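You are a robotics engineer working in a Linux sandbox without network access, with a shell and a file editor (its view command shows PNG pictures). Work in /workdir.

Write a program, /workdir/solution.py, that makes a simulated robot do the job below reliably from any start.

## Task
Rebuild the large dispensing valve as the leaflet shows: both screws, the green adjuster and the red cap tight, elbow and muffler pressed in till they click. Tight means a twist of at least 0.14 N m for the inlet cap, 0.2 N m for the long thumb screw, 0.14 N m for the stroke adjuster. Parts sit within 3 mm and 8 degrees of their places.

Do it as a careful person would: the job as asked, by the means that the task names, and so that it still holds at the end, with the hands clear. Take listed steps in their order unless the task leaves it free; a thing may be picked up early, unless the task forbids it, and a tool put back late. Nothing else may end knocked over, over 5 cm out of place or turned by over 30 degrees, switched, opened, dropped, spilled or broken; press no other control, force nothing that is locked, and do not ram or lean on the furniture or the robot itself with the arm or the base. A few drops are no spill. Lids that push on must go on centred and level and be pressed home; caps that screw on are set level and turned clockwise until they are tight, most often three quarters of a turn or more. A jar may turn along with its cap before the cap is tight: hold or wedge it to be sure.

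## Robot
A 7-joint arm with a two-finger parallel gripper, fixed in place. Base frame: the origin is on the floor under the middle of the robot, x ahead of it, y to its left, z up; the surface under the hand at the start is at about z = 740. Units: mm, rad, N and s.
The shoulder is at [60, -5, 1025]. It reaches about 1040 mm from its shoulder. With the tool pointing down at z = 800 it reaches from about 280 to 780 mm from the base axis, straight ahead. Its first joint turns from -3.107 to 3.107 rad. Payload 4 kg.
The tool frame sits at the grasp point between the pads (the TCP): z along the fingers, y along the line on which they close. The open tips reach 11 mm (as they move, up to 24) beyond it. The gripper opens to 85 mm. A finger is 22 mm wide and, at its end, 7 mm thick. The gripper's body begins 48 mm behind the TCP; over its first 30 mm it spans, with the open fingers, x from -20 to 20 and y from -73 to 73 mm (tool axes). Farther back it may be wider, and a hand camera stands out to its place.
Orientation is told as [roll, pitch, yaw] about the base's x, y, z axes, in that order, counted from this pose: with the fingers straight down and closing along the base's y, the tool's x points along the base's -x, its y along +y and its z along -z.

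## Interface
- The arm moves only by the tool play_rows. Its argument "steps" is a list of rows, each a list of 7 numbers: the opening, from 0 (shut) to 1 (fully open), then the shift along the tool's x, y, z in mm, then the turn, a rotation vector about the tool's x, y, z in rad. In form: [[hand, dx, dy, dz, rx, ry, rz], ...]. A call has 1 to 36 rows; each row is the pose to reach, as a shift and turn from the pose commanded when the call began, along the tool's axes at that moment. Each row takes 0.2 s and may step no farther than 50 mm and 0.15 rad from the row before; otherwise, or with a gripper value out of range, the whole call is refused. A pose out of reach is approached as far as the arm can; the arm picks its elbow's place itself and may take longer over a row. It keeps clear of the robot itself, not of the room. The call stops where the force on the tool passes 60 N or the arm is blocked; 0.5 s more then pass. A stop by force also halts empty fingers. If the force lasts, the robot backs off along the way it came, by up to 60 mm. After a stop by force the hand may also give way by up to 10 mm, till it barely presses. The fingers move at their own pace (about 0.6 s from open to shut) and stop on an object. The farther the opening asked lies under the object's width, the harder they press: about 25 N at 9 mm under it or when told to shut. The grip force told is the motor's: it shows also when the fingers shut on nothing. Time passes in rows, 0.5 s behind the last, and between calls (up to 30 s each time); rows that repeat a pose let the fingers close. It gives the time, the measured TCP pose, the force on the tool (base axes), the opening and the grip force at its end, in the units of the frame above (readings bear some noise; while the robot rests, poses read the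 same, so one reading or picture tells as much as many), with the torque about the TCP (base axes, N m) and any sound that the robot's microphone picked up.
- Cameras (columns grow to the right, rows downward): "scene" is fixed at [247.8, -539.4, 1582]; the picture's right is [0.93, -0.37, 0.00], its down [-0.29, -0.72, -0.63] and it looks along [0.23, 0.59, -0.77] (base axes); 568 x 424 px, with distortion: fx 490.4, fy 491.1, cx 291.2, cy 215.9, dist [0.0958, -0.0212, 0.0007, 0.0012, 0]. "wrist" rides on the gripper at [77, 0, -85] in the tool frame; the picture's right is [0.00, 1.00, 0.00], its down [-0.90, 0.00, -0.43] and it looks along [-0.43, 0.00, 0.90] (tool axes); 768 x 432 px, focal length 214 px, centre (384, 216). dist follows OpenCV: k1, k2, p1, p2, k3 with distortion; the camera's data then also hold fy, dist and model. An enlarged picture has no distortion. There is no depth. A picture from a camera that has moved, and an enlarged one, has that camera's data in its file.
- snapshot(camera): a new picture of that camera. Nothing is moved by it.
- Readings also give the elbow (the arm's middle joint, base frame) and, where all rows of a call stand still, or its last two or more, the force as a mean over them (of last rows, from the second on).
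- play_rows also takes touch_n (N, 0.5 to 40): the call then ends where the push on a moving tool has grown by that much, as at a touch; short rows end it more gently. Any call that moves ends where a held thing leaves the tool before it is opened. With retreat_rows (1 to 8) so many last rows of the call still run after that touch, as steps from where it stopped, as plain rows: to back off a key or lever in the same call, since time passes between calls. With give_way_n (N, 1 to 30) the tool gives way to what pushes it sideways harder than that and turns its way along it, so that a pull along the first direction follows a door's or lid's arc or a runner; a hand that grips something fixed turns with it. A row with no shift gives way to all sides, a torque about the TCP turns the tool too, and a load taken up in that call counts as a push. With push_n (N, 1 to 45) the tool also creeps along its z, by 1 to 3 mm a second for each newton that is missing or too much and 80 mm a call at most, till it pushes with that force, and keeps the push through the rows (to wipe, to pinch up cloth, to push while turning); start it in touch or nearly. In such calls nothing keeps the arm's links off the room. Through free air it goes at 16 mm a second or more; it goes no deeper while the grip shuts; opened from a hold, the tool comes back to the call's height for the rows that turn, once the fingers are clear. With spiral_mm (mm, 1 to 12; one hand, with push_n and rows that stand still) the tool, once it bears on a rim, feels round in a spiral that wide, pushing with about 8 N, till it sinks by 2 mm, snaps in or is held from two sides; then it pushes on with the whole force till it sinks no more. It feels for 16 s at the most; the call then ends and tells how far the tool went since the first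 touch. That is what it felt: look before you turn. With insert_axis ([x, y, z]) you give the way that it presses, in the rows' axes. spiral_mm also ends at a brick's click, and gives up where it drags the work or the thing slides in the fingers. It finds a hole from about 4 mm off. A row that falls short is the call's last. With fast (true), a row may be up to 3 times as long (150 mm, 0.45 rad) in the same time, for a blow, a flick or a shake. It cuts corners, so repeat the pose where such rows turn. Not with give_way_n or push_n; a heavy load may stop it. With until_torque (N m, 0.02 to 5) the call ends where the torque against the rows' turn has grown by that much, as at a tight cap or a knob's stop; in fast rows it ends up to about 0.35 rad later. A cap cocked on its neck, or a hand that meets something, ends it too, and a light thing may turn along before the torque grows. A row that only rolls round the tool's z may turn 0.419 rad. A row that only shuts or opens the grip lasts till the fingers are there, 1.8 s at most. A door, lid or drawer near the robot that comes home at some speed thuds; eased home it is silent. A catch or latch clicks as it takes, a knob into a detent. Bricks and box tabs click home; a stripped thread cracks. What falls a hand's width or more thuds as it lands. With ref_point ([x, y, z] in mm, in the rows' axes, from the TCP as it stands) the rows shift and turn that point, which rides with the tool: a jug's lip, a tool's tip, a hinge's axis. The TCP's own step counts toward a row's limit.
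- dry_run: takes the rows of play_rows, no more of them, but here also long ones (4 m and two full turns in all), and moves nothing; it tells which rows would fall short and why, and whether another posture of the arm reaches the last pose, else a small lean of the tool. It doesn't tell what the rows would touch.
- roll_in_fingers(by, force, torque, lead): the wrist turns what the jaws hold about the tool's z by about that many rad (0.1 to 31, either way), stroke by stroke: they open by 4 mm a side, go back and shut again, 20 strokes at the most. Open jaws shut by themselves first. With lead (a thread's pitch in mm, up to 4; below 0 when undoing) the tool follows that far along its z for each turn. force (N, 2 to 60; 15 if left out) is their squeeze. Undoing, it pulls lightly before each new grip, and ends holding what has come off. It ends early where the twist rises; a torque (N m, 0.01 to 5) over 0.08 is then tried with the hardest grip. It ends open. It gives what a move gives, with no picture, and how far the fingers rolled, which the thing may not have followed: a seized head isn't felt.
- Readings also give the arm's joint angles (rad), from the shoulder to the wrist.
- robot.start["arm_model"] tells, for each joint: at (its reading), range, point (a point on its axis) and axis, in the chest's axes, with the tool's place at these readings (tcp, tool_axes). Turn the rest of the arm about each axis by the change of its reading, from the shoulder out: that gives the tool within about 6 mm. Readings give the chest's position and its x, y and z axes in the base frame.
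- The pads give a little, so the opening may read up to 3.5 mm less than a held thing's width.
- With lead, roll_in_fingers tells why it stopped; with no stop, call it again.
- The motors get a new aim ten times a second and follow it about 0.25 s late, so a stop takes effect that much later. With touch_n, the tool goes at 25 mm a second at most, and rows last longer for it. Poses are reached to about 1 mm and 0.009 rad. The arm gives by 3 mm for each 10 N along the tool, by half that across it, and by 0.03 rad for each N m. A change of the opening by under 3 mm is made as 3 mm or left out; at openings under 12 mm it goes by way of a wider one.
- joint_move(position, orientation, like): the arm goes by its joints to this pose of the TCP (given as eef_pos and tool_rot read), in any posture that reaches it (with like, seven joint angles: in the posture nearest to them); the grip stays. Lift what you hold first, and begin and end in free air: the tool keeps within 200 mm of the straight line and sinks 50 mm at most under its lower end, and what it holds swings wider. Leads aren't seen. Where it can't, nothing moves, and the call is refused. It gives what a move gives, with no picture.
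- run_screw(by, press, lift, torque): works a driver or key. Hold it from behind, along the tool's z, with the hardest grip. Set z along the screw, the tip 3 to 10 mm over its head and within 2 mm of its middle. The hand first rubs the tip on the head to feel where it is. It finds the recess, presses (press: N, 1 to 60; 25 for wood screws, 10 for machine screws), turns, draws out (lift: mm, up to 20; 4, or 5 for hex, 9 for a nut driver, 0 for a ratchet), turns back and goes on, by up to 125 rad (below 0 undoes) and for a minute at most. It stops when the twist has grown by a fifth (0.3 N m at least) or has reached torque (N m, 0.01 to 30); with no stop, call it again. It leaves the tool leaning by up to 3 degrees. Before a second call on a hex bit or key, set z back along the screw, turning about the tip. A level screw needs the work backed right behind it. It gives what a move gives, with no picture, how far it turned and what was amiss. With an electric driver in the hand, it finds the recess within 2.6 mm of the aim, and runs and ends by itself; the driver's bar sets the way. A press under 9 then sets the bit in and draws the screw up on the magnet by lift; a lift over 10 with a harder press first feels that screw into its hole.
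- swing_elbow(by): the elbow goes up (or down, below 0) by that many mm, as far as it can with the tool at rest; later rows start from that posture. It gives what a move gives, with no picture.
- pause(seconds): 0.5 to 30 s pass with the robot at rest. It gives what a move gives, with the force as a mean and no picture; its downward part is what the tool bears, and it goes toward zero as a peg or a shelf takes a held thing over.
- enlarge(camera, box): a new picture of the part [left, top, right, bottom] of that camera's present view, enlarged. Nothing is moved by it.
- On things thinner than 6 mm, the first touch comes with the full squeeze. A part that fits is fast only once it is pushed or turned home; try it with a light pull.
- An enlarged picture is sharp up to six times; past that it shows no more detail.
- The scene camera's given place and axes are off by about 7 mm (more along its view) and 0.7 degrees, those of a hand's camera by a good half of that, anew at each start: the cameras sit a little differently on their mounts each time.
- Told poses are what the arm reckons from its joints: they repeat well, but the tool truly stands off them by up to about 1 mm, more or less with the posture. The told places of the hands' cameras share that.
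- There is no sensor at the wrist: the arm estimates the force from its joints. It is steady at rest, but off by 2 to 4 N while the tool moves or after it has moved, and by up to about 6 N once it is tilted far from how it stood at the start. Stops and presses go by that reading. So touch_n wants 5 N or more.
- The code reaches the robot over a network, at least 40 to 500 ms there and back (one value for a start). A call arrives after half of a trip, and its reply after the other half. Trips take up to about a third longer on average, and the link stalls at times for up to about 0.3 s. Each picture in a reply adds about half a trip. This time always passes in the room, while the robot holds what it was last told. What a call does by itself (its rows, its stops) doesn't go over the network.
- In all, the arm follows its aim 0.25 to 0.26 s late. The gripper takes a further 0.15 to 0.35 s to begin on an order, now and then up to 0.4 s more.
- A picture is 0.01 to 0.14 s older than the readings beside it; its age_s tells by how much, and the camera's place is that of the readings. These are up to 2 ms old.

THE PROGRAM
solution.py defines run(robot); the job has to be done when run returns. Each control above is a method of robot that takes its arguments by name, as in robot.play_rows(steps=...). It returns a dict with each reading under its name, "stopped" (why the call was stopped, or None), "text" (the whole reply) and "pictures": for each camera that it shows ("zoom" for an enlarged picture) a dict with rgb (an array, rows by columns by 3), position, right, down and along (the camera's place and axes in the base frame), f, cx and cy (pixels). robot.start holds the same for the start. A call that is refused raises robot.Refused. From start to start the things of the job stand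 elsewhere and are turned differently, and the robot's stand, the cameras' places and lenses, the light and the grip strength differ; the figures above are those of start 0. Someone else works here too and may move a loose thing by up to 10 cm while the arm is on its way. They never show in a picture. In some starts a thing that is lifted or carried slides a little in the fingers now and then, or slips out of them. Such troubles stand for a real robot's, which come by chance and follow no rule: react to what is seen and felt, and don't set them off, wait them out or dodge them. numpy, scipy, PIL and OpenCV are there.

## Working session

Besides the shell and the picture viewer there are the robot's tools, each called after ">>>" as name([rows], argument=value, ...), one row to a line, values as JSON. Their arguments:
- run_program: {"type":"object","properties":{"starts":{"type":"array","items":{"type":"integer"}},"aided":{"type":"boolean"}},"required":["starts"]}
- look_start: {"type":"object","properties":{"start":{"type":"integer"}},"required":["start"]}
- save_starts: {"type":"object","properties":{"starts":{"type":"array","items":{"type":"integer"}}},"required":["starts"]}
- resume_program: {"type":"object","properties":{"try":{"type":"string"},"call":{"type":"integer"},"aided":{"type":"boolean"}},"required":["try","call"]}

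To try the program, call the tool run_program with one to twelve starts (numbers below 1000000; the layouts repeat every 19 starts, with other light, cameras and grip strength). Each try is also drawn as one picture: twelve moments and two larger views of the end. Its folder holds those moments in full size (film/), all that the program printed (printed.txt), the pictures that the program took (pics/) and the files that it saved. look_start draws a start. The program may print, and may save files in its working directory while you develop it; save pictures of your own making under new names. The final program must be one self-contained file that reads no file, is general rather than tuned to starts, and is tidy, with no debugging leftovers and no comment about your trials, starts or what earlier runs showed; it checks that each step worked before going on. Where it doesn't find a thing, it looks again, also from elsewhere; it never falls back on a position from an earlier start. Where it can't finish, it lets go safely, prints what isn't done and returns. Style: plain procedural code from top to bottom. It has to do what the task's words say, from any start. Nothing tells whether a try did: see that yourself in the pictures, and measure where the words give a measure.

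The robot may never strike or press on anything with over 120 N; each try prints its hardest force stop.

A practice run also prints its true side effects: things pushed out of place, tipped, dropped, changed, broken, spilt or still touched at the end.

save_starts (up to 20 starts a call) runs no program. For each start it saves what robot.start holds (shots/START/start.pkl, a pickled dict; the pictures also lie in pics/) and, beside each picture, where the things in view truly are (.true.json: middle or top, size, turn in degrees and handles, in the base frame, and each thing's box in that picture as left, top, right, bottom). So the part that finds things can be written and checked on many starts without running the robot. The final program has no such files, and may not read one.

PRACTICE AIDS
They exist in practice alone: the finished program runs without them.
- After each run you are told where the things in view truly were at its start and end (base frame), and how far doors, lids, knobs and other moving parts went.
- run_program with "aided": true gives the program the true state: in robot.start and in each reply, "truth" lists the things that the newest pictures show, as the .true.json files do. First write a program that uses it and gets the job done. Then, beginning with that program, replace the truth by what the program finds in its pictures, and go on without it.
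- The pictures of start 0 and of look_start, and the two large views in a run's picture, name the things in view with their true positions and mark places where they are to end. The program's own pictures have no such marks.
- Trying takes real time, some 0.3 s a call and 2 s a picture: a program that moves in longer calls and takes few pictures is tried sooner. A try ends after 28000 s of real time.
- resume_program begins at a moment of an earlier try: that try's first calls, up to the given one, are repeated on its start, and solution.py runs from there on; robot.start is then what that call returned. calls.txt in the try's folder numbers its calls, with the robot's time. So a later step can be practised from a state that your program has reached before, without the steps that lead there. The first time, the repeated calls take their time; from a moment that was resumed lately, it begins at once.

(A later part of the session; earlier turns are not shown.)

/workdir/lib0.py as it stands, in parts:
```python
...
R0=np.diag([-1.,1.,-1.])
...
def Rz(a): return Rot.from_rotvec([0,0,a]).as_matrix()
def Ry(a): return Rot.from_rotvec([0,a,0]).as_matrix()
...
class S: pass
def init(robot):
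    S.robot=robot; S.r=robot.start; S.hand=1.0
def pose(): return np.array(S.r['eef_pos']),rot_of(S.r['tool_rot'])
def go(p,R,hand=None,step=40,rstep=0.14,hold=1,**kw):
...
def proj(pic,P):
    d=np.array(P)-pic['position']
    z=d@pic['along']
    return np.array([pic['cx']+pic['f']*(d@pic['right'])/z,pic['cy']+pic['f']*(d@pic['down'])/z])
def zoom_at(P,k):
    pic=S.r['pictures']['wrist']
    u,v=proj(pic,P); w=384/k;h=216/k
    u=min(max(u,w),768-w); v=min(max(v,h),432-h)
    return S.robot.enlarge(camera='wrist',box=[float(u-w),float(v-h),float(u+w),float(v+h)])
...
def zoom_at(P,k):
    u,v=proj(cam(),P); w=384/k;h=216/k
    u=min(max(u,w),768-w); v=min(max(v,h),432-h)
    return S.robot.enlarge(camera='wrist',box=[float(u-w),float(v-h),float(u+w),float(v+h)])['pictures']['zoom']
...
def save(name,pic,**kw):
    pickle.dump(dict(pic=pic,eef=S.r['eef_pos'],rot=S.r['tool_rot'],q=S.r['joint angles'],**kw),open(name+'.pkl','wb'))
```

View /workdir/v/a.png

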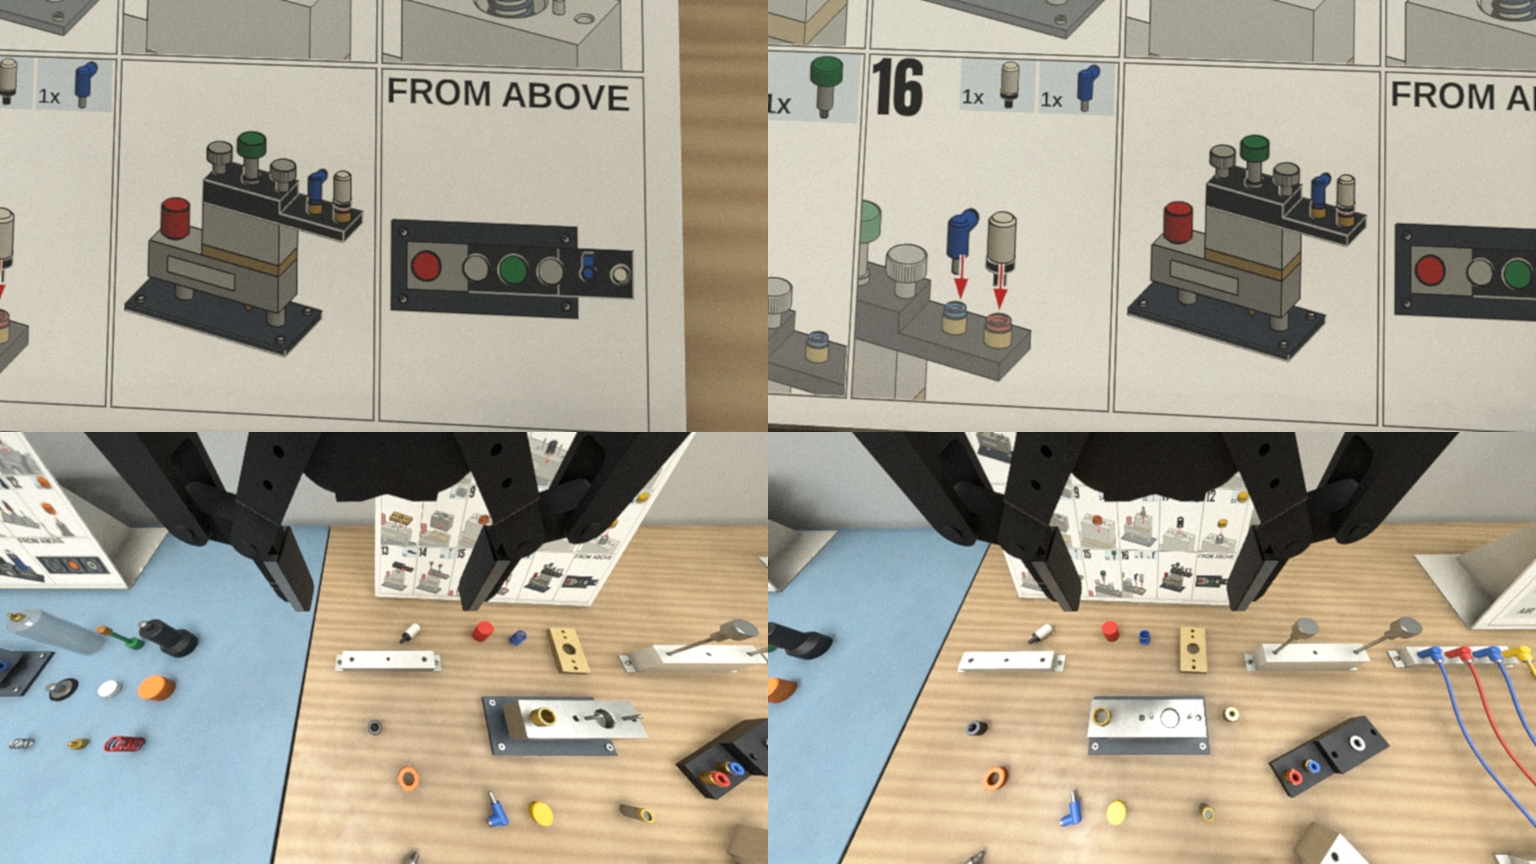

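View /workdir/v/b.png

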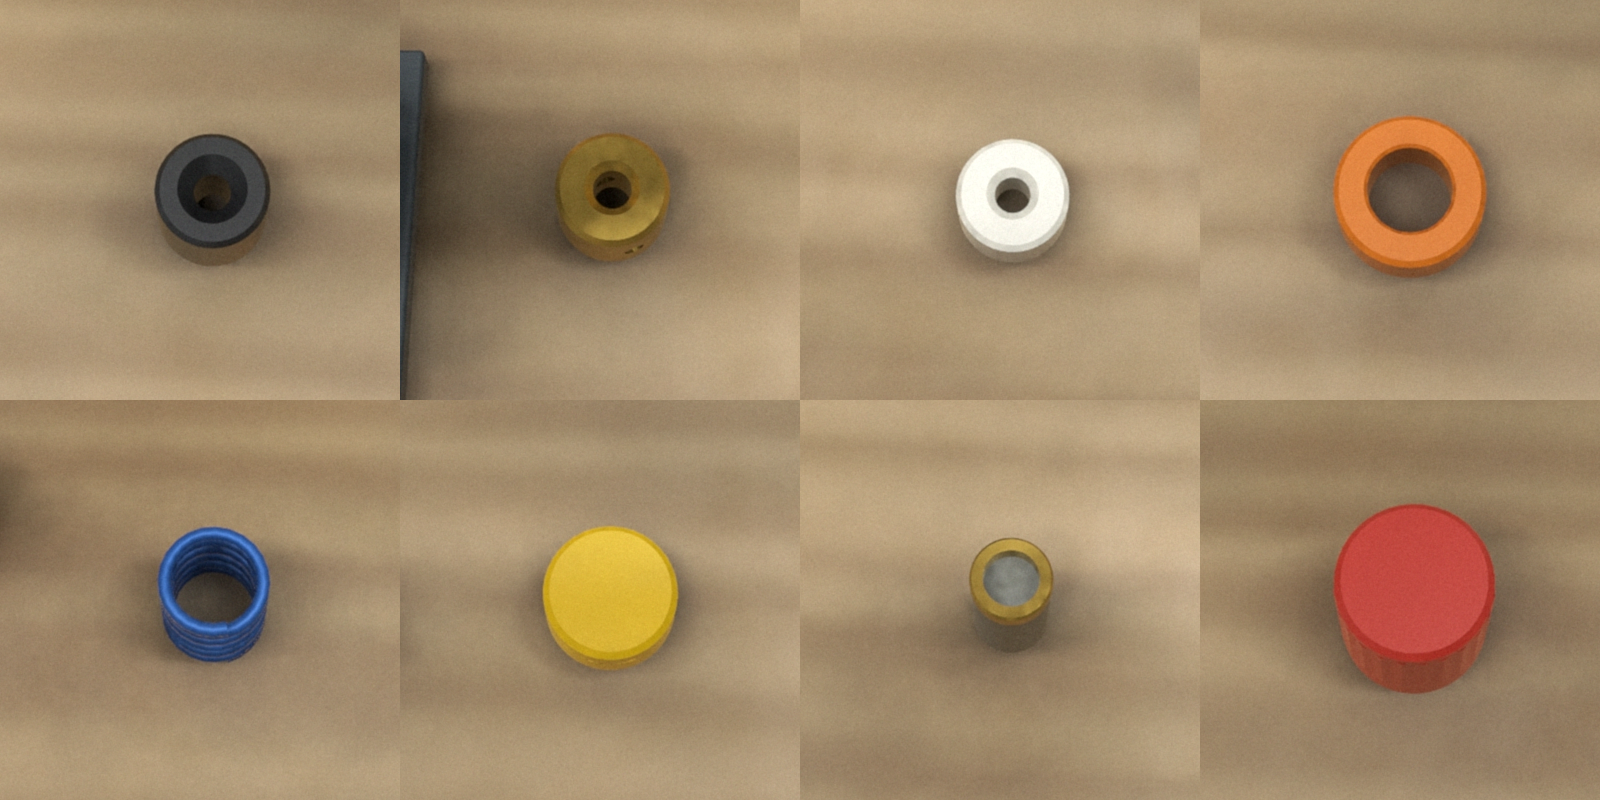

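View /workdir/v/c.png

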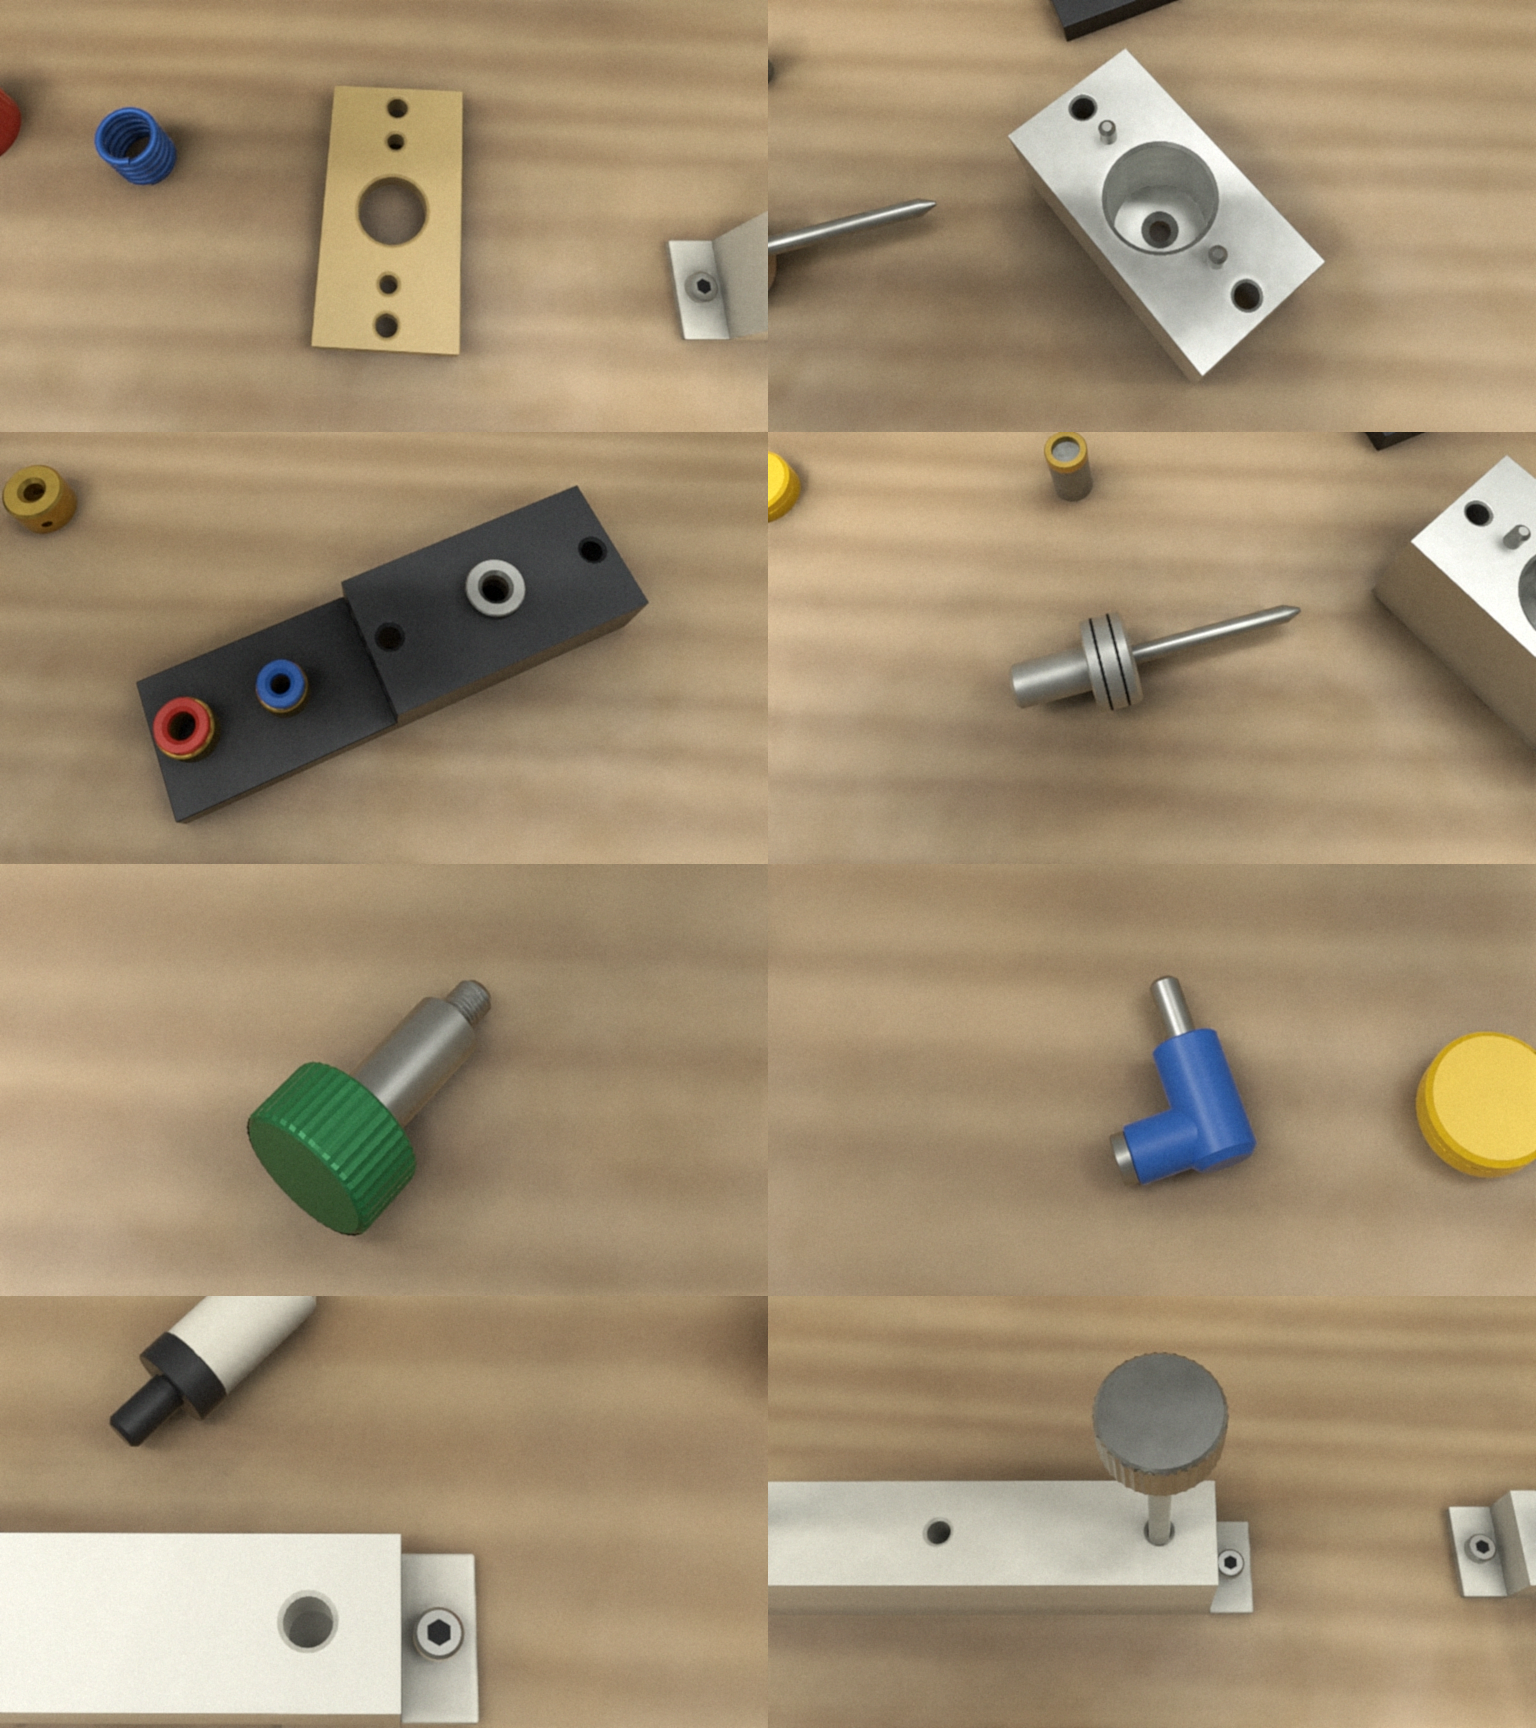

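```bash
cd /workdir; cat > t1.py <<'EOF'
def err(p,R):
    q,Q=pose(); return np.round(q-p,2),np.round(Rot.from_matrix(Q@R.T).as_rotvec(),4)
def szoom(P,k):
    pic=S.robot.start['pictures']['scene']
    u,v=proj(pic,P); w=284/k;h=212/k
    u=min(max(u,w),568-w); v=min(max(v,h),424-h)
    return S.robot.enlarge(camera='scene',box=[float(u-w),float(v-h),float(u+w),float(v+h)])['pictures']['zoom']
def run(robot):
    init(robot)
    V=np.array([528,0,800.])
    k=0
    for yaw,tilt,h,off in [(0.5,0,70,30),(1.57,0,70,30),(1.57,0,150,50),(1.57,0,150,120),(2.6,0,70,30),(3.7,0,70,30),(4.71,0,70,30),(4.71,0,150,50),(4.71,0.44,100,40),(4.71,-0.3,100,0),(3.14,0,120,40),(1.57,0.44,100,40)]:
        R=Rz(yaw)@Ry(tilt)@R0
        p=V+[0,0,h]-Rz(yaw)@R0[:,0]*off
        while abs(Rot.from_matrix(pose()[1].T@R).magnitude())>3: go(pose()[0],Rz(-1)@pose()[1])
        go(p,R)
        e1=err(p,R)
        go(p,R); e2=err(p,R)
        print(k,e1,e2,S.r['joint angles'],S.r['contact_force'])
        save('v%02d'%k,zoom_at(V,3 if h<110 else 4)); k+=1
    # gripper seen from the side by the scene camera
    sc=robot.start['pictures']['scene']
    P=np.array([480,-150,1000.])
    d=P-sc['position']; d/=np.linalg.norm(d)
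    x=np.cross(d,[0,0,1]); x/=np.linalg.norm(x)
    z=np.cross(d,x); z*=-np.sign(z[2])
    x=-x
    R=np.array([x,np.cross(z,x),z]).T
    go(P,Rz(1.2)@R0)
    r=go(P,R); print(err(P,R))
    save('g0',szoom(P-R[:,2]*100,2.5))
    R=R@Rz(-np.pi/2 )
    r=go(P,R); print(err(P,R))
    for i,h in enumerate((1,0.6,0.35,0)):
        go(P,R,hand=h,hold=6); print(S.r['gripper_width'],S.r['finger_force'])
        save('g%d'%(i+1),szoom(P-R[:,2]*50,4))
EOF
cat lib0.py t1.py > solution.py
```

```text
(no output)
```

>>> run_program(starts=[0])

```text
start 0: the program ran to its end; ended at 61 s after 48 calls; force stops 0; side effects: none; picture: runs/005_start0/film.png
truly, at the start (base frame, mm): carbide seat middle [512.0, 265.0, 749.0], turned -171.0 degrees; lantern ring middle [531.0, -117.0, 747.0], turned -157.0 degrees; stem packing middle [322.0, 54.0, 746.0], turned 122.0 degrees; isolator plate middle [641.0, -68.0, 746.0], turned -3.0 degrees; air cylinder middle [353.0, -213.0, 767.0], turned 40.0 degrees; buffer ring middle [447.0, 218.0, 746.0], turned 150.0 degrees; closing spring middle [662.0, 16.0, 753.0], turned -165.0 degrees; spring cup middle [409.0, 49.0, 745.0], turned -129.0 degrees; cylinder cover middle [476.0, -241.0, 755.0], turned 113.0 degrees; inlet strainer middle [412.0, -65.0, 754.0], turned 67.0 degrees; needle piston middle [348.0, -96.0, 754.0], turned -165.0 degrees; inlet cap middle [674.0, 77.0, 755.0], turned 119.0 degrees; long thumb screw middle [618.0, -188.0, 803.0], turned -90.0 degrees; long thumb screw middle [618.0, -312.0, 803.0], turned -90.0 degrees; stroke adjuster middle [350.0, 227.0, 751.0], turned -41.0 degrees; air elbow middle [414.0, 110.0, 746.0], turned 109.0 degrees
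truly, at the end (base frame, mm): carbide seat middle [512.0, 265.0, 749.0], turned -171.0 degrees; lantern ring middle [531.0, -117.0, 747.0], turned -157.0 degrees; stem packing middle [322.0, 54.0, 746.0], turned 122.0 degrees; isolator plate middle [641.0, -68.0, 746.0], turned -3.0 degrees; air cylinder middle [353.0, -213.0, 767.0], turned 40.0 degrees; buffer ring middle [447.0, 218.0, 746.0], turned 150.0 degrees; closing spring middle [662.0, 16.0, 753.0], turned -165.0 degrees; spring cup middle [409.0, 49.0, 745.0], turned -129.0 degrees; cylinder cover middle [476.0, -241.0, 755.0], turned 113.0 degrees; inlet strainer middle [412.0, -65.0, 754.0], turned 67.0 degrees; needle piston middle [348.0, -96.0, 754.0], turned -165.0 degrees; inlet cap middle [674.0, 77.0, 755.0], turned 119.0 degrees; long thumb screw middle [618.0, -188.0, 803.0], turned -90.0 degrees; long thumb screw middle [618.0, -312.0, 803.0], turned -90.0 degrees; stroke adjuster middle [350.0, 227.0, 751.0], turned -41.0 degrees; air elbow middle [414.0, 110.0, 746.0], turned 109.0 degrees
.002 ])) (array([ 0.37, -0.48, -0.2 ]), array([ 0.0037, -0.0026, -0.004 ])) [0.168, 0.618, 0.229, 1.607, -0.169, 0.934, -2.525] [-0.6, -0.7, 0.3]
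1 (array([ 0.38, -0.1 ,  0.8 ]), array([0.002, 0.003, 0.006])) (array([-0.82,  0.3 , -0.6 ]), array([ 0.002,  0.003, -0.004])) [0.021, 0.572, -0.061, 1.689, 0.04, 0.885, -1.672] [1.1, 0.3, -1.6]
2 (array([-0.14,  0.  ,  0.6 ]), array([-0.002, -0.009,  0.004])) (array([-0.34, -0.3 , -0.1 ]), array([ 0.003,  0.007, -0.004])) [0.063, 0.473, -0.056, 1.56, 0.024, 1.115, -1.7] [0.9, -1.1, -0.2]
3 (array([ 0.1, -0.2, -1.3]), array([-0.003, -0.002,  0.001])) (array([0.4, 0.5, 1. ]), array([-0.002, -0.003,  0.001])) [0.187, 0.497, -0.098, 1.518, 0.056, 1.126, -1.868] [-0.9, -0.6, -1.2]
4 (array([-1.29, -0.17, -0.8 ]), array([ 0.0009,  0.0053, -0.001 ])) (array([0.61, 0.73, 0.3 ]), array([-0.0026, -0.0043, -0.001 ])) [-0.176, 0.545, -0.309, 1.778, 0.216, 0.848, -0.777] [-0.9, -0.1, -0.6]
5 (array([ 0.64, -0.6 ,  0.2 ]), array([0.0025, 0.0016, 0.0022])) (array([-0.46, -0.3 ,  0.1 ]), array([0.0025, 0.0016, 0.0002])) [-0.45, 0.611, -0.618, 1.765, 0.431, 0.908, 0.206] [0.4, -0.9, -0.6]
6 (array([0.27, 0.3 , 0.2 ]), array([ 0.    ,  0.002 , -0.0008])) (array([0.17, 0.3 , 0.3 ]), array([ 0.    ,  0.002 , -0.0028])) [-0.588, 0.747, -0.867, 1.669, 0.646, 1.037, 1.073] [0.5, -1.3, -0.9]
7 (array([-0.88,  0.6 , -0.1 ]), array([-0.001 , -0.007 ,  0.0082])) (array([-0.28, -0.8 , -0.3 ]), array([ 0.    ,  0.002 , -0.0028])) [-0.674, 0.66, -0.956, 1.545, 0.559, 1.234, 1.194] [-0.2, -1.7, -1.5]
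8 (array([ 0.7, -0. , -0.6]), array([ 0.002 , -0.0027,  0.0009])) (array([-0.5,  0.4,  0.4]), array([-0.    , -0.0036,  0.0005])) [-0.934, 0.904, -1.089, 1.564, 0.374, 1.1, 1.445] [0.8, -0.5, -0.9]
9 (array([ 0. , -0.2,  0.2]), array([-0.002 ,  0.0048, -0.0043])) (array([-0.1, -0.4, -0.1]), array([ 0.    ,  0.0048, -0.0043])) [-0.246, 0.681, -0.712, 1.618, 0.754, 1.225, 0.838] [1.4, -2.4, -0.6]
10 (array([ 0.4 , -0.26, -0.5 ]), array([-0.003 , -0.004 ,  0.0032])) (array([-0.3 ,  0.54,  0.3 ]), array([-0.    ,  0.003 ,  0.0072])) [-0.36, 0.475, -0.513, 1.747, 0.269, 0.995, -0.25] [1.7, 0.2, -0.7]
11 (array([0.57, 0.2 , 0.1 ]), array([ 0.002, -0.   , -0.008])) (array([-0.13, -1.2 , -0.1 ]), array([0.002, 0.   , 0.003])) [0.384, 0.62, 0.061, 1.587, 0.421, 1.122, -2.122] [0.9, -0.5, -0.2]
(array([ 0.4,  0.4, -0.3]), array([ 0.001 , -0.0041,  0.0007]))
(array([-0.4,  0.3,  0.3]), array([-0.0025,  0.0036,  0.0015]))
85.3 0.0
51.3 0.0
30.0 0.1
0.0 18.9
```

```bash
cd /workdir; cat > dv.py <<'EOF'
import pickle, numpy as np
from PIL import Image
def LP(run,n): return pickle.load(open(f'runs/{run}/{n}.pkl','rb'))
def sheet(ims,out,cols=2,scale=1.0):
    ims=[Image.fromarray(np.ascontiguousarray(i)) if isinstance(i,np.ndarray) else i for i in ims]
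    w=int(max(i.width for i in ims)*scale); h=int(max(i.height for i in ims)*scale)
    rows=(len(ims)+cols-1)//cols
    M=Image.new('RGB',(w*cols,h*rows))
    for k,i in enumerate(ims): M.paste(i.resize((int(i.width*scale),int(i.height*scale)),Image.LANCZOS),((k%cols)*w,(k//cols)*h))
    M.save(out)
EOF
python3 - <<'EOF'
from dv import *
sheet([LP('005_start0','v%02d'%k)['pic']['rgb'] for k in (1,4,8,10)],'v/a.png',2)
sheet([LP('005_start0','g%d'%k)['pic']['rgb'] for k in range(5)],'v/b.png',3,0.9)
EOF
```

```text
(no output)
```

View /workdir/v/a.png

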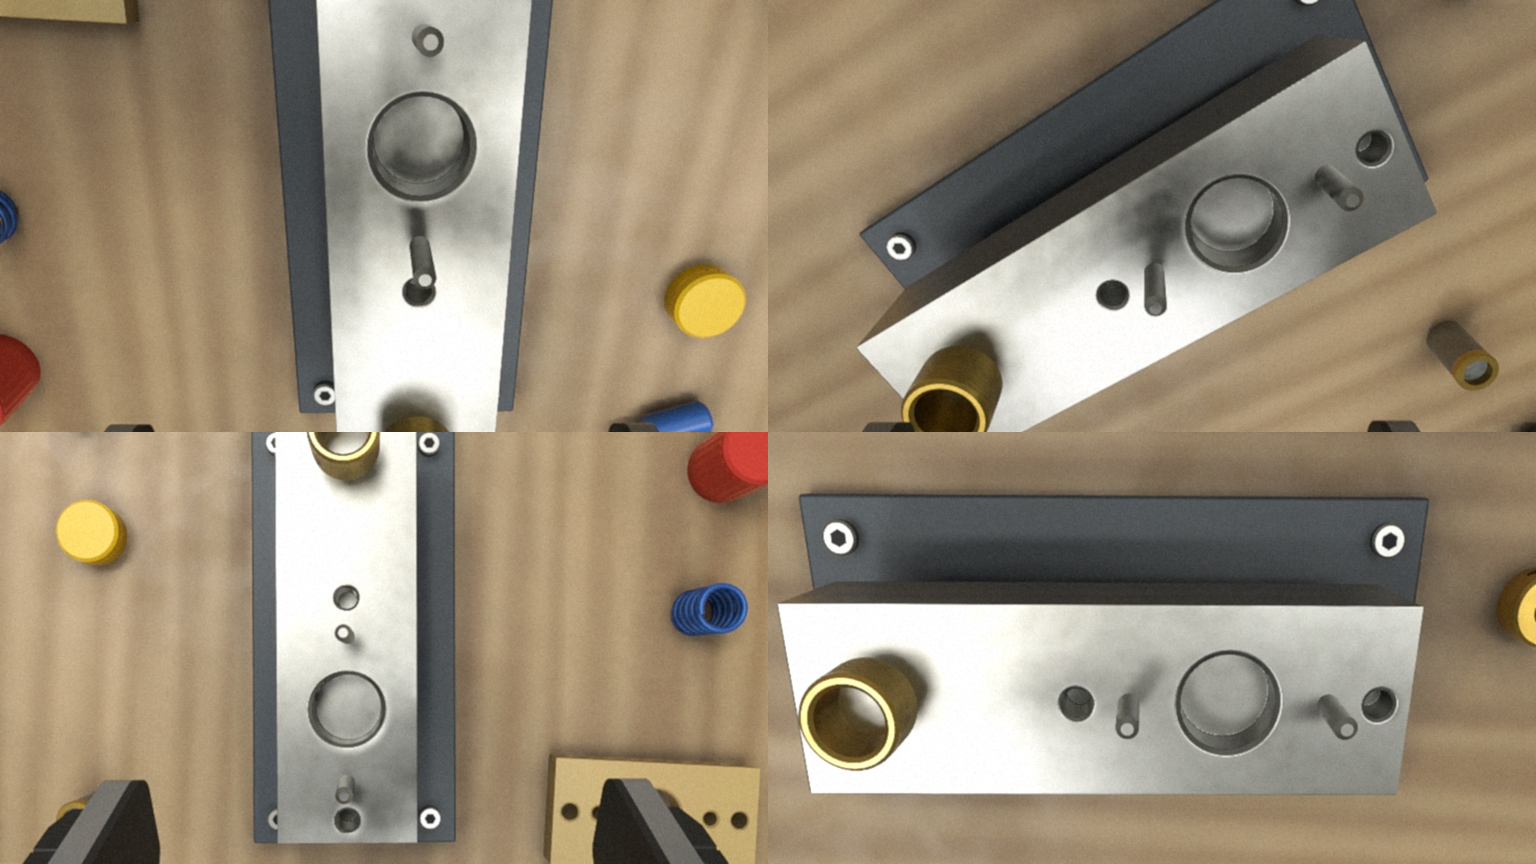

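View /workdir/v/b.png

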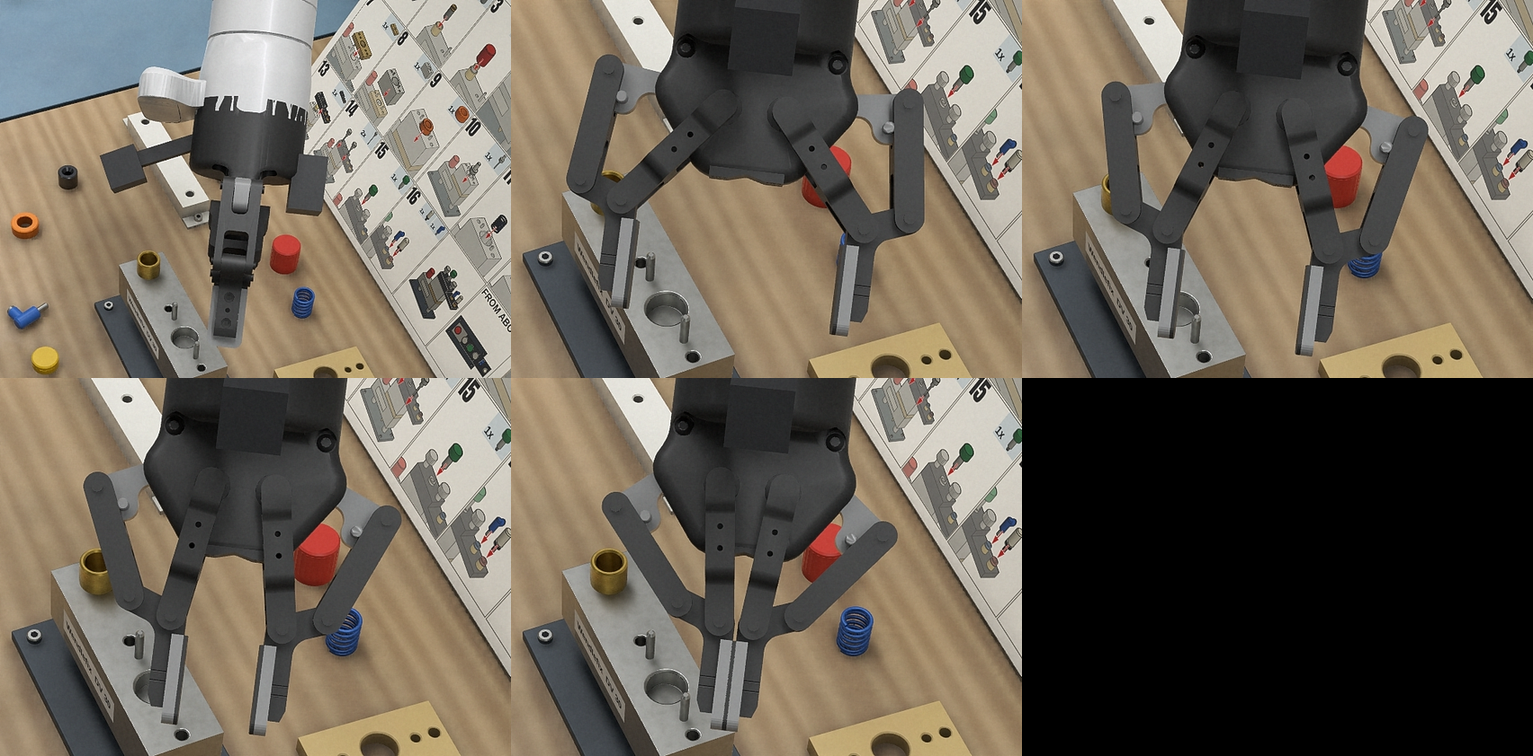

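```bash
cd /workdir; cat > tri.py <<'EOF'
from dv import *
from scipy.optimize import least_squares
from scipy.spatial.transform import Rotation as Rot
P={k:LP('005_start0','v%02d'%k)['pic'] for k in (1,4,8,10)}
off={1:(0,0),4:(768,0),8:(0,432),10:(768,432)}
O={1:dict(bore=(422,146),dA=(431,42),dB=(424,280),hB=(419,292),sFL=(324,395),bFL=(300,412),bNL=(513,410)),
4:dict(bore=(1237,223),hA=(1374,147),hB=(1113,294),dA=(1354,200),dB=(1156,307),tFR=(1367,42),tNR=(1436,212),tFL=(857,347),sFL=(900,247),bFL=(860,234),boss=(945,414)),
8:dict(bore=(347,709),hB=(346,597),hA=(347,819),dB=(343,633),dA=(344,795),sFL=(429,442),sFR=(430,818),bNR=(254,842),bFR=(455,842),tNR=(277,842),tFR=(417,842)),
10:dict(bore=(1229,703),hB=(1076,704),hA=(1379,704),dB=(1128,730),dA=(1348,731),tFL=(779,603),tFR=(1423,606),tNR=(1396,794),sFL=(840,537),sFR=(1389,541),bFL=(800,494),bFR=(1428,499),boss=(849,723))}
names=sorted({n for o in O.values() for n in o if sum(n in q for q in O.values())>1})
def pj(pic,X,h):
    A=np.array([pic['right'],pic['down'],pic['along']]).T
    c=pic['position']+A@h[:3]; A=A@Rot.from_rotvec(h[3:]).as_matrix()
    d=(X-c)@A
    return d[:2]/d[2]*pic['f']+[pic['cx'],pic['cy']]
def res(x):
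    r=[]
    for k,o in O.items():
        for n,uv in o.items():
            if n in names: r+=list(pj(P[k],x[6+3*names.index(n):][:3],x[:6])-(np.array(uv)-off[k]))
    return r
s=least_squares(res,np.r_[np.zeros(6),np.tile([528,0,800],len(names))])
print(s.x[:6],np.std(s.fun))
for i,n in enumerate(names): print(n,np.round(s.x[6+3*i:9+3*i],1))
EOF
python3 tri.py
```

```text
[ 3.68394835e-02  2.42065833e-01 -5.11067637e+00 -1.49340544e-03
  1.01489986e-02 -3.49428385e-03] 0.4881304186282892
bFL [559.8  96.6 747.3]
bFR [560.7 -79.5 746.6]
bore [518.2 -19.7 811. ]
boss [517.7  63.6 829.4]
dA [518.4 -42.7 834.3]
dB [518.3   3.5 834.7]
hA [518.3 -55.  811.2]
hB [518.   16.  812.5]
sFL [549.3  85.6 751.9]
sFR [549.9 -68.7 750.9]
tFL [540.   80.4 814. ]
tFR [540.5 -61.7 812.8]
tNR [496.1 -62.1 811.2]
```

```bash
cd /workdir; cat > t1.py <<'EOF'
def run(robot):
    init(robot)
    go([518,-20,1000],Rz(1.57)@R0)
    go([518,-20,880],Rz(1.57)@R0)
    p0,Ra=pose()
    c=np.zeros(3); w=np.zeros(3)
    def mv(d,dw=(0,0,0),n=1,hold=1):
        nonlocal c,w
        d=np.array(d,float); dw=np.array(dw,float)
        rows=[[0.5,*(d*k/n),*(dw*k/n)] for k in range(1,n+1)]; rows+=[rows[-1]]*hold
        S.r=robot.play_rows(steps=[[float(x) for x in r] for r in rows])
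        c+=d; w+=dw
        p,R=pose()
        print(d,dw*1000,np.round(Ra.T@(p-p0)-c,1),np.round(1000*(Rot.from_matrix(Ra.T@R).as_rotvec()-w)),S.r['contact_force'])
    mv([0,0,0]); mv([0,0,0],hold=5)
    for d in ([.3,0,0],[.3,0,0],[.3,0,0],[.3,0,0],[-.3,0,0],[-.3,0,0],[-.3,0,0],[0,.3,0],[0,.3,0],[0,.3,0],[0,-1,0],[1,0,0],[-1,0,0]): mv(d)
    for k in range(4): mv([0,0,3])
    mv([0,0,-12]); mv([0,0,12],n=4); mv([0,0,-12],n=4); mv([0,0,12],n=12)
    mv([0,0,0],[.004,0,0]); mv([0,0,0],[.004,0,0]); mv([0,0,0],[-.008,0,0])
    mv([40,0,-40],n=2);mv([-40,0,40],n=2);mv([0,40,-40],n=2);mv([0,-40,40],n=2)
EOF
cat lib0.py t1.py > solution.py
```

```text
(no output)
```

>>> run_program(starts=[0])

```text
start 0: the program ran to its end; ended at 42 s after 32 calls; force stops 0; side effects: none; picture: runs/006_start0/film.png
truly, at the start (base frame, mm): carbide seat middle [512.0, 265.0, 749.0], turned -171.0 degrees; lantern ring middle [531.0, -117.0, 747.0], turned -157.0 degrees; stem packing middle [322.0, 54.0, 746.0], turned 122.0 degrees; isolator plate middle [641.0, -68.0, 746.0], turned -3.0 degrees; air cylinder middle [353.0, -213.0, 767.0], turned 40.0 degrees; buffer ring middle [447.0, 218.0, 746.0], turned 150.0 degrees; closing spring middle [662.0, 16.0, 753.0], turned -165.0 degrees; spring cup middle [409.0, 49.0, 745.0], turned -129.0 degrees; cylinder cover middle [476.0, -241.0, 755.0], turned 113.0 degrees; inlet strainer middle [412.0, -65.0, 754.0], turned 67.0 degrees; needle piston middle [348.0, -96.0, 754.0], turned -165.0 degrees; inlet cap middle [674.0, 77.0, 755.0], turned 119.0 degrees; long thumb screw middle [618.0, -188.0, 803.0], turned -90.0 degrees; long thumb screw middle [618.0, -312.0, 803.0], turned -90.0 degrees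; stroke adjuster middle [350.0, 227.0, 751.0], turned -41.0 degrees; air elbow middle [414.0, 110.0, 746.0], turned 109.0 degrees
truly, at the end (base frame, mm): carbide seat middle [512.0, 265.0, 749.0], turned -171.0 degrees; lantern ring middle [531.0, -117.0, 747.0], turned -157.0 degrees; stem packing middle [322.0, 54.0, 746.0], turned 122.0 degrees; isolator plate middle [641.0, -68.0, 746.0], turned -3.0 degrees; air cylinder middle [353.0, -213.0, 767.0], turned 40.0 degrees; buffer ring middle [447.0, 218.0, 746.0], turned 150.0 degrees; closing spring middle [662.0, 16.0, 753.0], turned -165.0 degrees; spring cup middle [409.0, 49.0, 745.0], turned -129.0 degrees; cylinder cover middle [476.0, -241.0, 755.0], turned 113.0 degrees; inlet strainer middle [412.0, -65.0, 754.0], turned 67.0 degrees; needle piston middle [348.0, -96.0, 754.0], turned -165.0 degrees; inlet cap middle [674.0, 77.0, 755.0], turned 119.0 degrees; long thumb screw middle [618.0, -188.0, 803.0], turned -90.0 degrees; long thumb screw middle [618.0, -312.0, 803.0], turned -90.0 degrees; stroke adjuster middle [350.0, 227.0, 751.0], turned -41.0 degrees; air elbow middle [414.0, 110.0, 746.0], turned 109.0 degrees
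[0. 0. 0.] [0. 0. 0.] [ 0.1  0.1 -0.4] [4. 4. 0.] [0.6, -1.2, -1.8]
[0. 0. 0.] [0. 0. 0.] [ 0.1  0.1 -0.4] [4. 4. 0.] [0.7, -1.1, -1.8]
[0.3 0.  0. ] [0. 0. 0.] [-0.2  0.1 -0.4] [4. 4. 0.] [0.6, -1.1, -1.9]
[0.3 0.  0. ] [0. 0. 0.] [ 1.  -0.7 -0.4] [4. 4. 0.] [0.7, -1.0, -0.9]
[0.3 0.  0. ] [0. 0. 0.] [ 0.7 -0.7 -0.5] [4. 4. 0.] [0.8, -1.0, -1.0]
[0.3 0.  0. ] [0. 0. 0.] [ 0.4 -0.7 -0.5] [4. 4. 0.] [0.8, -0.8, -0.9]
[-0.3  0.   0. ] [0. 0. 0.] [ 0.7 -0.7 -0.5] [4. 4. 0.] [0.9, -1.0, -1.0]
[-0.3  0.   0. ] [0. 0. 0.] [ 1.  -0.7 -0.5] [4. 4. 0.] [1.0, -0.9, -1.0]
[-0.3  0.   0. ] [0. 0. 0.] [ 0.1 -1.  -0.5] [4. 4. 0.] [0.5, -0.9, -1.3]
[0.  0.3 0. ] [0. 0. 0.] [ 0.2 -0.8 -0.2] [4. 4. 0.] [0.2, -0.1, -1.1]
[0.  0.3 0. ] [0. 0. 0.] [ 0.2 -1.  -0. ] [4. 4. 0.] [0.3, -0.3, -1.0]
[0.  0.3 0. ] [0. 0. 0.] [ 0.5 -0.6 -0.4] [6. 4. 0.] [1.3, -0.2, -1.1]
[ 0. -1.  0.] [0. 0. 0.] [ 0.9 -0.3 -0.1] [4. 4. 0.] [1.4, 0.6, -1.1]
[1. 0. 0.] [0. 0. 0.] [-0.2 -0.3 -0.2] [4. 4. 0.] [1.4, 0.6, -1.2]
[-1.  0.  0.] [0. 0. 0.] [ 0.8 -0.3 -0.2] [4. 4. 0.] [1.4, 0.6, -1.0]
[0. 0. 3.] [0. 0. 0.] [ 0.9 -0.5  0.2] [4. 4. 0.] [0.8, -0.5, -1.7]
[0. 0. 3.] [0. 0. 0.] [ 0.5 -0.1 -0.3] [4. 4. 0.] [2.0, 0.0, -1.5]
[0. 0. 3.] [0. 0. 0.] [ 0.5 -0.2 -0.3] [4. 4. 0.] [-0.2, -1.0, 0.4]
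[0. 0. 3.] [0. 0. 0.] [ 0.7 -0.6  0.1] [4. 4. 0.] [0.4, -0.7, 0.2]
[  0.   0. -12.] [0. 0. 0.] [ 0.4 -0.1 -0. ] [4. 4. 0.] [0.4, -0.5, -1.3]
[ 0.  0. 12.] [0. 0. 0.] [ 0.3 -0.  -0.2] [4. 4. 0.] [0.8, -0.6, 0.0]
[  0.   0. -12.] [0. 0. 0.] [ 0.2  0.  -0.3] [4. 4. 0.] [0.6, 0.8, -0.4]
[ 0.  0. 12.] [0. 0. 0.] [ 0.3 -0.  -0.1] [4. 4. 0.] [0.5, 0.0, -1.0]
[0. 0. 0.] [4. 0. 0.] [ 0.3 -0.1 -0.3] [-0.  4.  0.] [0.4, 0.1, -1.0]
[0. 0. 0.] [4. 0. 0.] [ 0.4 -1.1 -0.1] [ 5.  6. -0.] [0.7, -0.6, -2.1]
[0. 0. 0.] [-8.  0.  0.] [ 0.4 -1.2 -0.3] [5. 4. 0.] [-0.7, -1.7, -2.3]
[ 40.   0. -40.] [0. 0. 0.] [ 0.7 -0.1 -0.3] [ 6.  2. -0.] [-0.4, -1.3, -1.8]
[-40.   0.  40.] [0. 0. 0.] [ 0.3 -0.3  0.2] [5. 4. 0.] [1.8, 1.1, 0.4]
[  0.  40. -40.] [0. 0. 0.] [-0.2  0.1  0.1] [6. 4. 0.] [1.3, 0.1, -0.6]
[  0. -40.  40.] [0. 0. 0.] [ 0.3 -0.8 -0.4] [5. 2. 0.] [-0.2, -0.6, 0.0]
```

```bash
cd /workdir; cat > lib1.py <<'EOF'
import math, pickle
import numpy as np
from scipy.spatial.transform import Rotation as Rot
DOWN=np.diag([-1.,1.,-1.])
CAM=np.array([77,0,-85.])
CR=np.array([[0,1,0],[-0.9025,0,-0.4308],[-0.4308,0,0.9025]]).T
SH=np.array([60,0,1025.])
def Rz(a): return Rot.from_rotvec([0,0,a]).as_matrix()
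def Ry(a): return Rot.from_rotvec([0,a,0]).as_matrix()
def tool(yaw,tilt): return Rz(yaw)@Ry(tilt)@DOWN
class S: pass
def told(): return np.array(S.r['eef_pos']),Rot.from_euler('xyz',S.r['tool_rot']).as_matrix()@DOWN
def init(robot):
    S.robot=robot; S.r=robot.start; S.hand=1.0; S.p,S.R=told(); S.yaw=0.; S.tilt=0.
def go(p,yaw=None,tilt=None,hand=None,step=40,hold=1,**kw):
    if hand is not None: S.hand=hand
    yaw=S.yaw if yaw is None else yaw; tilt=S.tilt if tilt is None else tilt
    p=np.array(p,float)
    n=max(1,math.ceil(max(np.linalg.norm(p-S.p)/step,math.hypot(yaw-S.yaw,tilt-S.tilt)/0.135)))
    path=[(S.p+(p-S.p)*k/n,tool(S.yaw+(yaw-S.yaw)*k/n,S.tilt+(tilt-S.tilt)*k/n)) for k in range(1,n+1)]
    path+=path[-1:]*hold
    for i in range(0,len(path),21):
        rows=[[S.hand,*(S.R.T@(q-S.p)),*Rot.from_matrix(S.R.T@Q).as_rotvec()] for q,Q in path[i:i+21]]
        S.r=S.robot.play_rows(steps=np.array(rows).tolist(),**kw)
        S.p,S.R=path[i:i+21][-1]
        if S.r['stopped']:
            S.p,S.R=told(); break
    S.yaw,S.tilt=yaw,tilt
    return S.r
def zoom_at(P,k):
    p,R=told(); d=(np.array(P)-p-R@CAM)@(R@CR)
    u,v=d[:2]/d[2]*214.2+[384,216]; w=384/k;h=216/k
    u=min(max(u,w),768-w); v=min(max(v,h),432-h)
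    return S.robot.enlarge(camera='wrist',box=[float(u-w),float(v-h),float(u+w),float(v+h)])['pictures']['zoom']
def save(name,pic,**kw):
    pickle.dump(dict(pic=pic,eef=S.r['eef_pos'],rot=S.r['tool_rot'],q=S.r['joint angles'],**kw),open(name+'.pkl','wb'))
EOF
cat > t1.py <<'EOF'
def run(robot):
    init(robot)
    go([450,S.p[1],1060],math.pi/2,0)
    k=0
    for i,x in enumerate((370,570,770)):
        for y in (-320,20,360)[::1-2*(i%2)]:
            c=np.array([x,y,1120.]); r=np.linalg.norm((c-SH)[:2])
            if r>750: c[:2]=SH[:2]+(c-SH)[:2]*750/r
            go(c-tool(math.pi,0.234)@CAM,math.pi,0.234)
            e=np.linalg.norm(told()[0]-S.p)
            if e>2: print(k,e,S.r['stopped'])
            save('s%d'%k,zoom_at([x,y,740],3)); k+=1
EOF
cat lib1.py t1.py > solution.py
```

```text
(no output)
```

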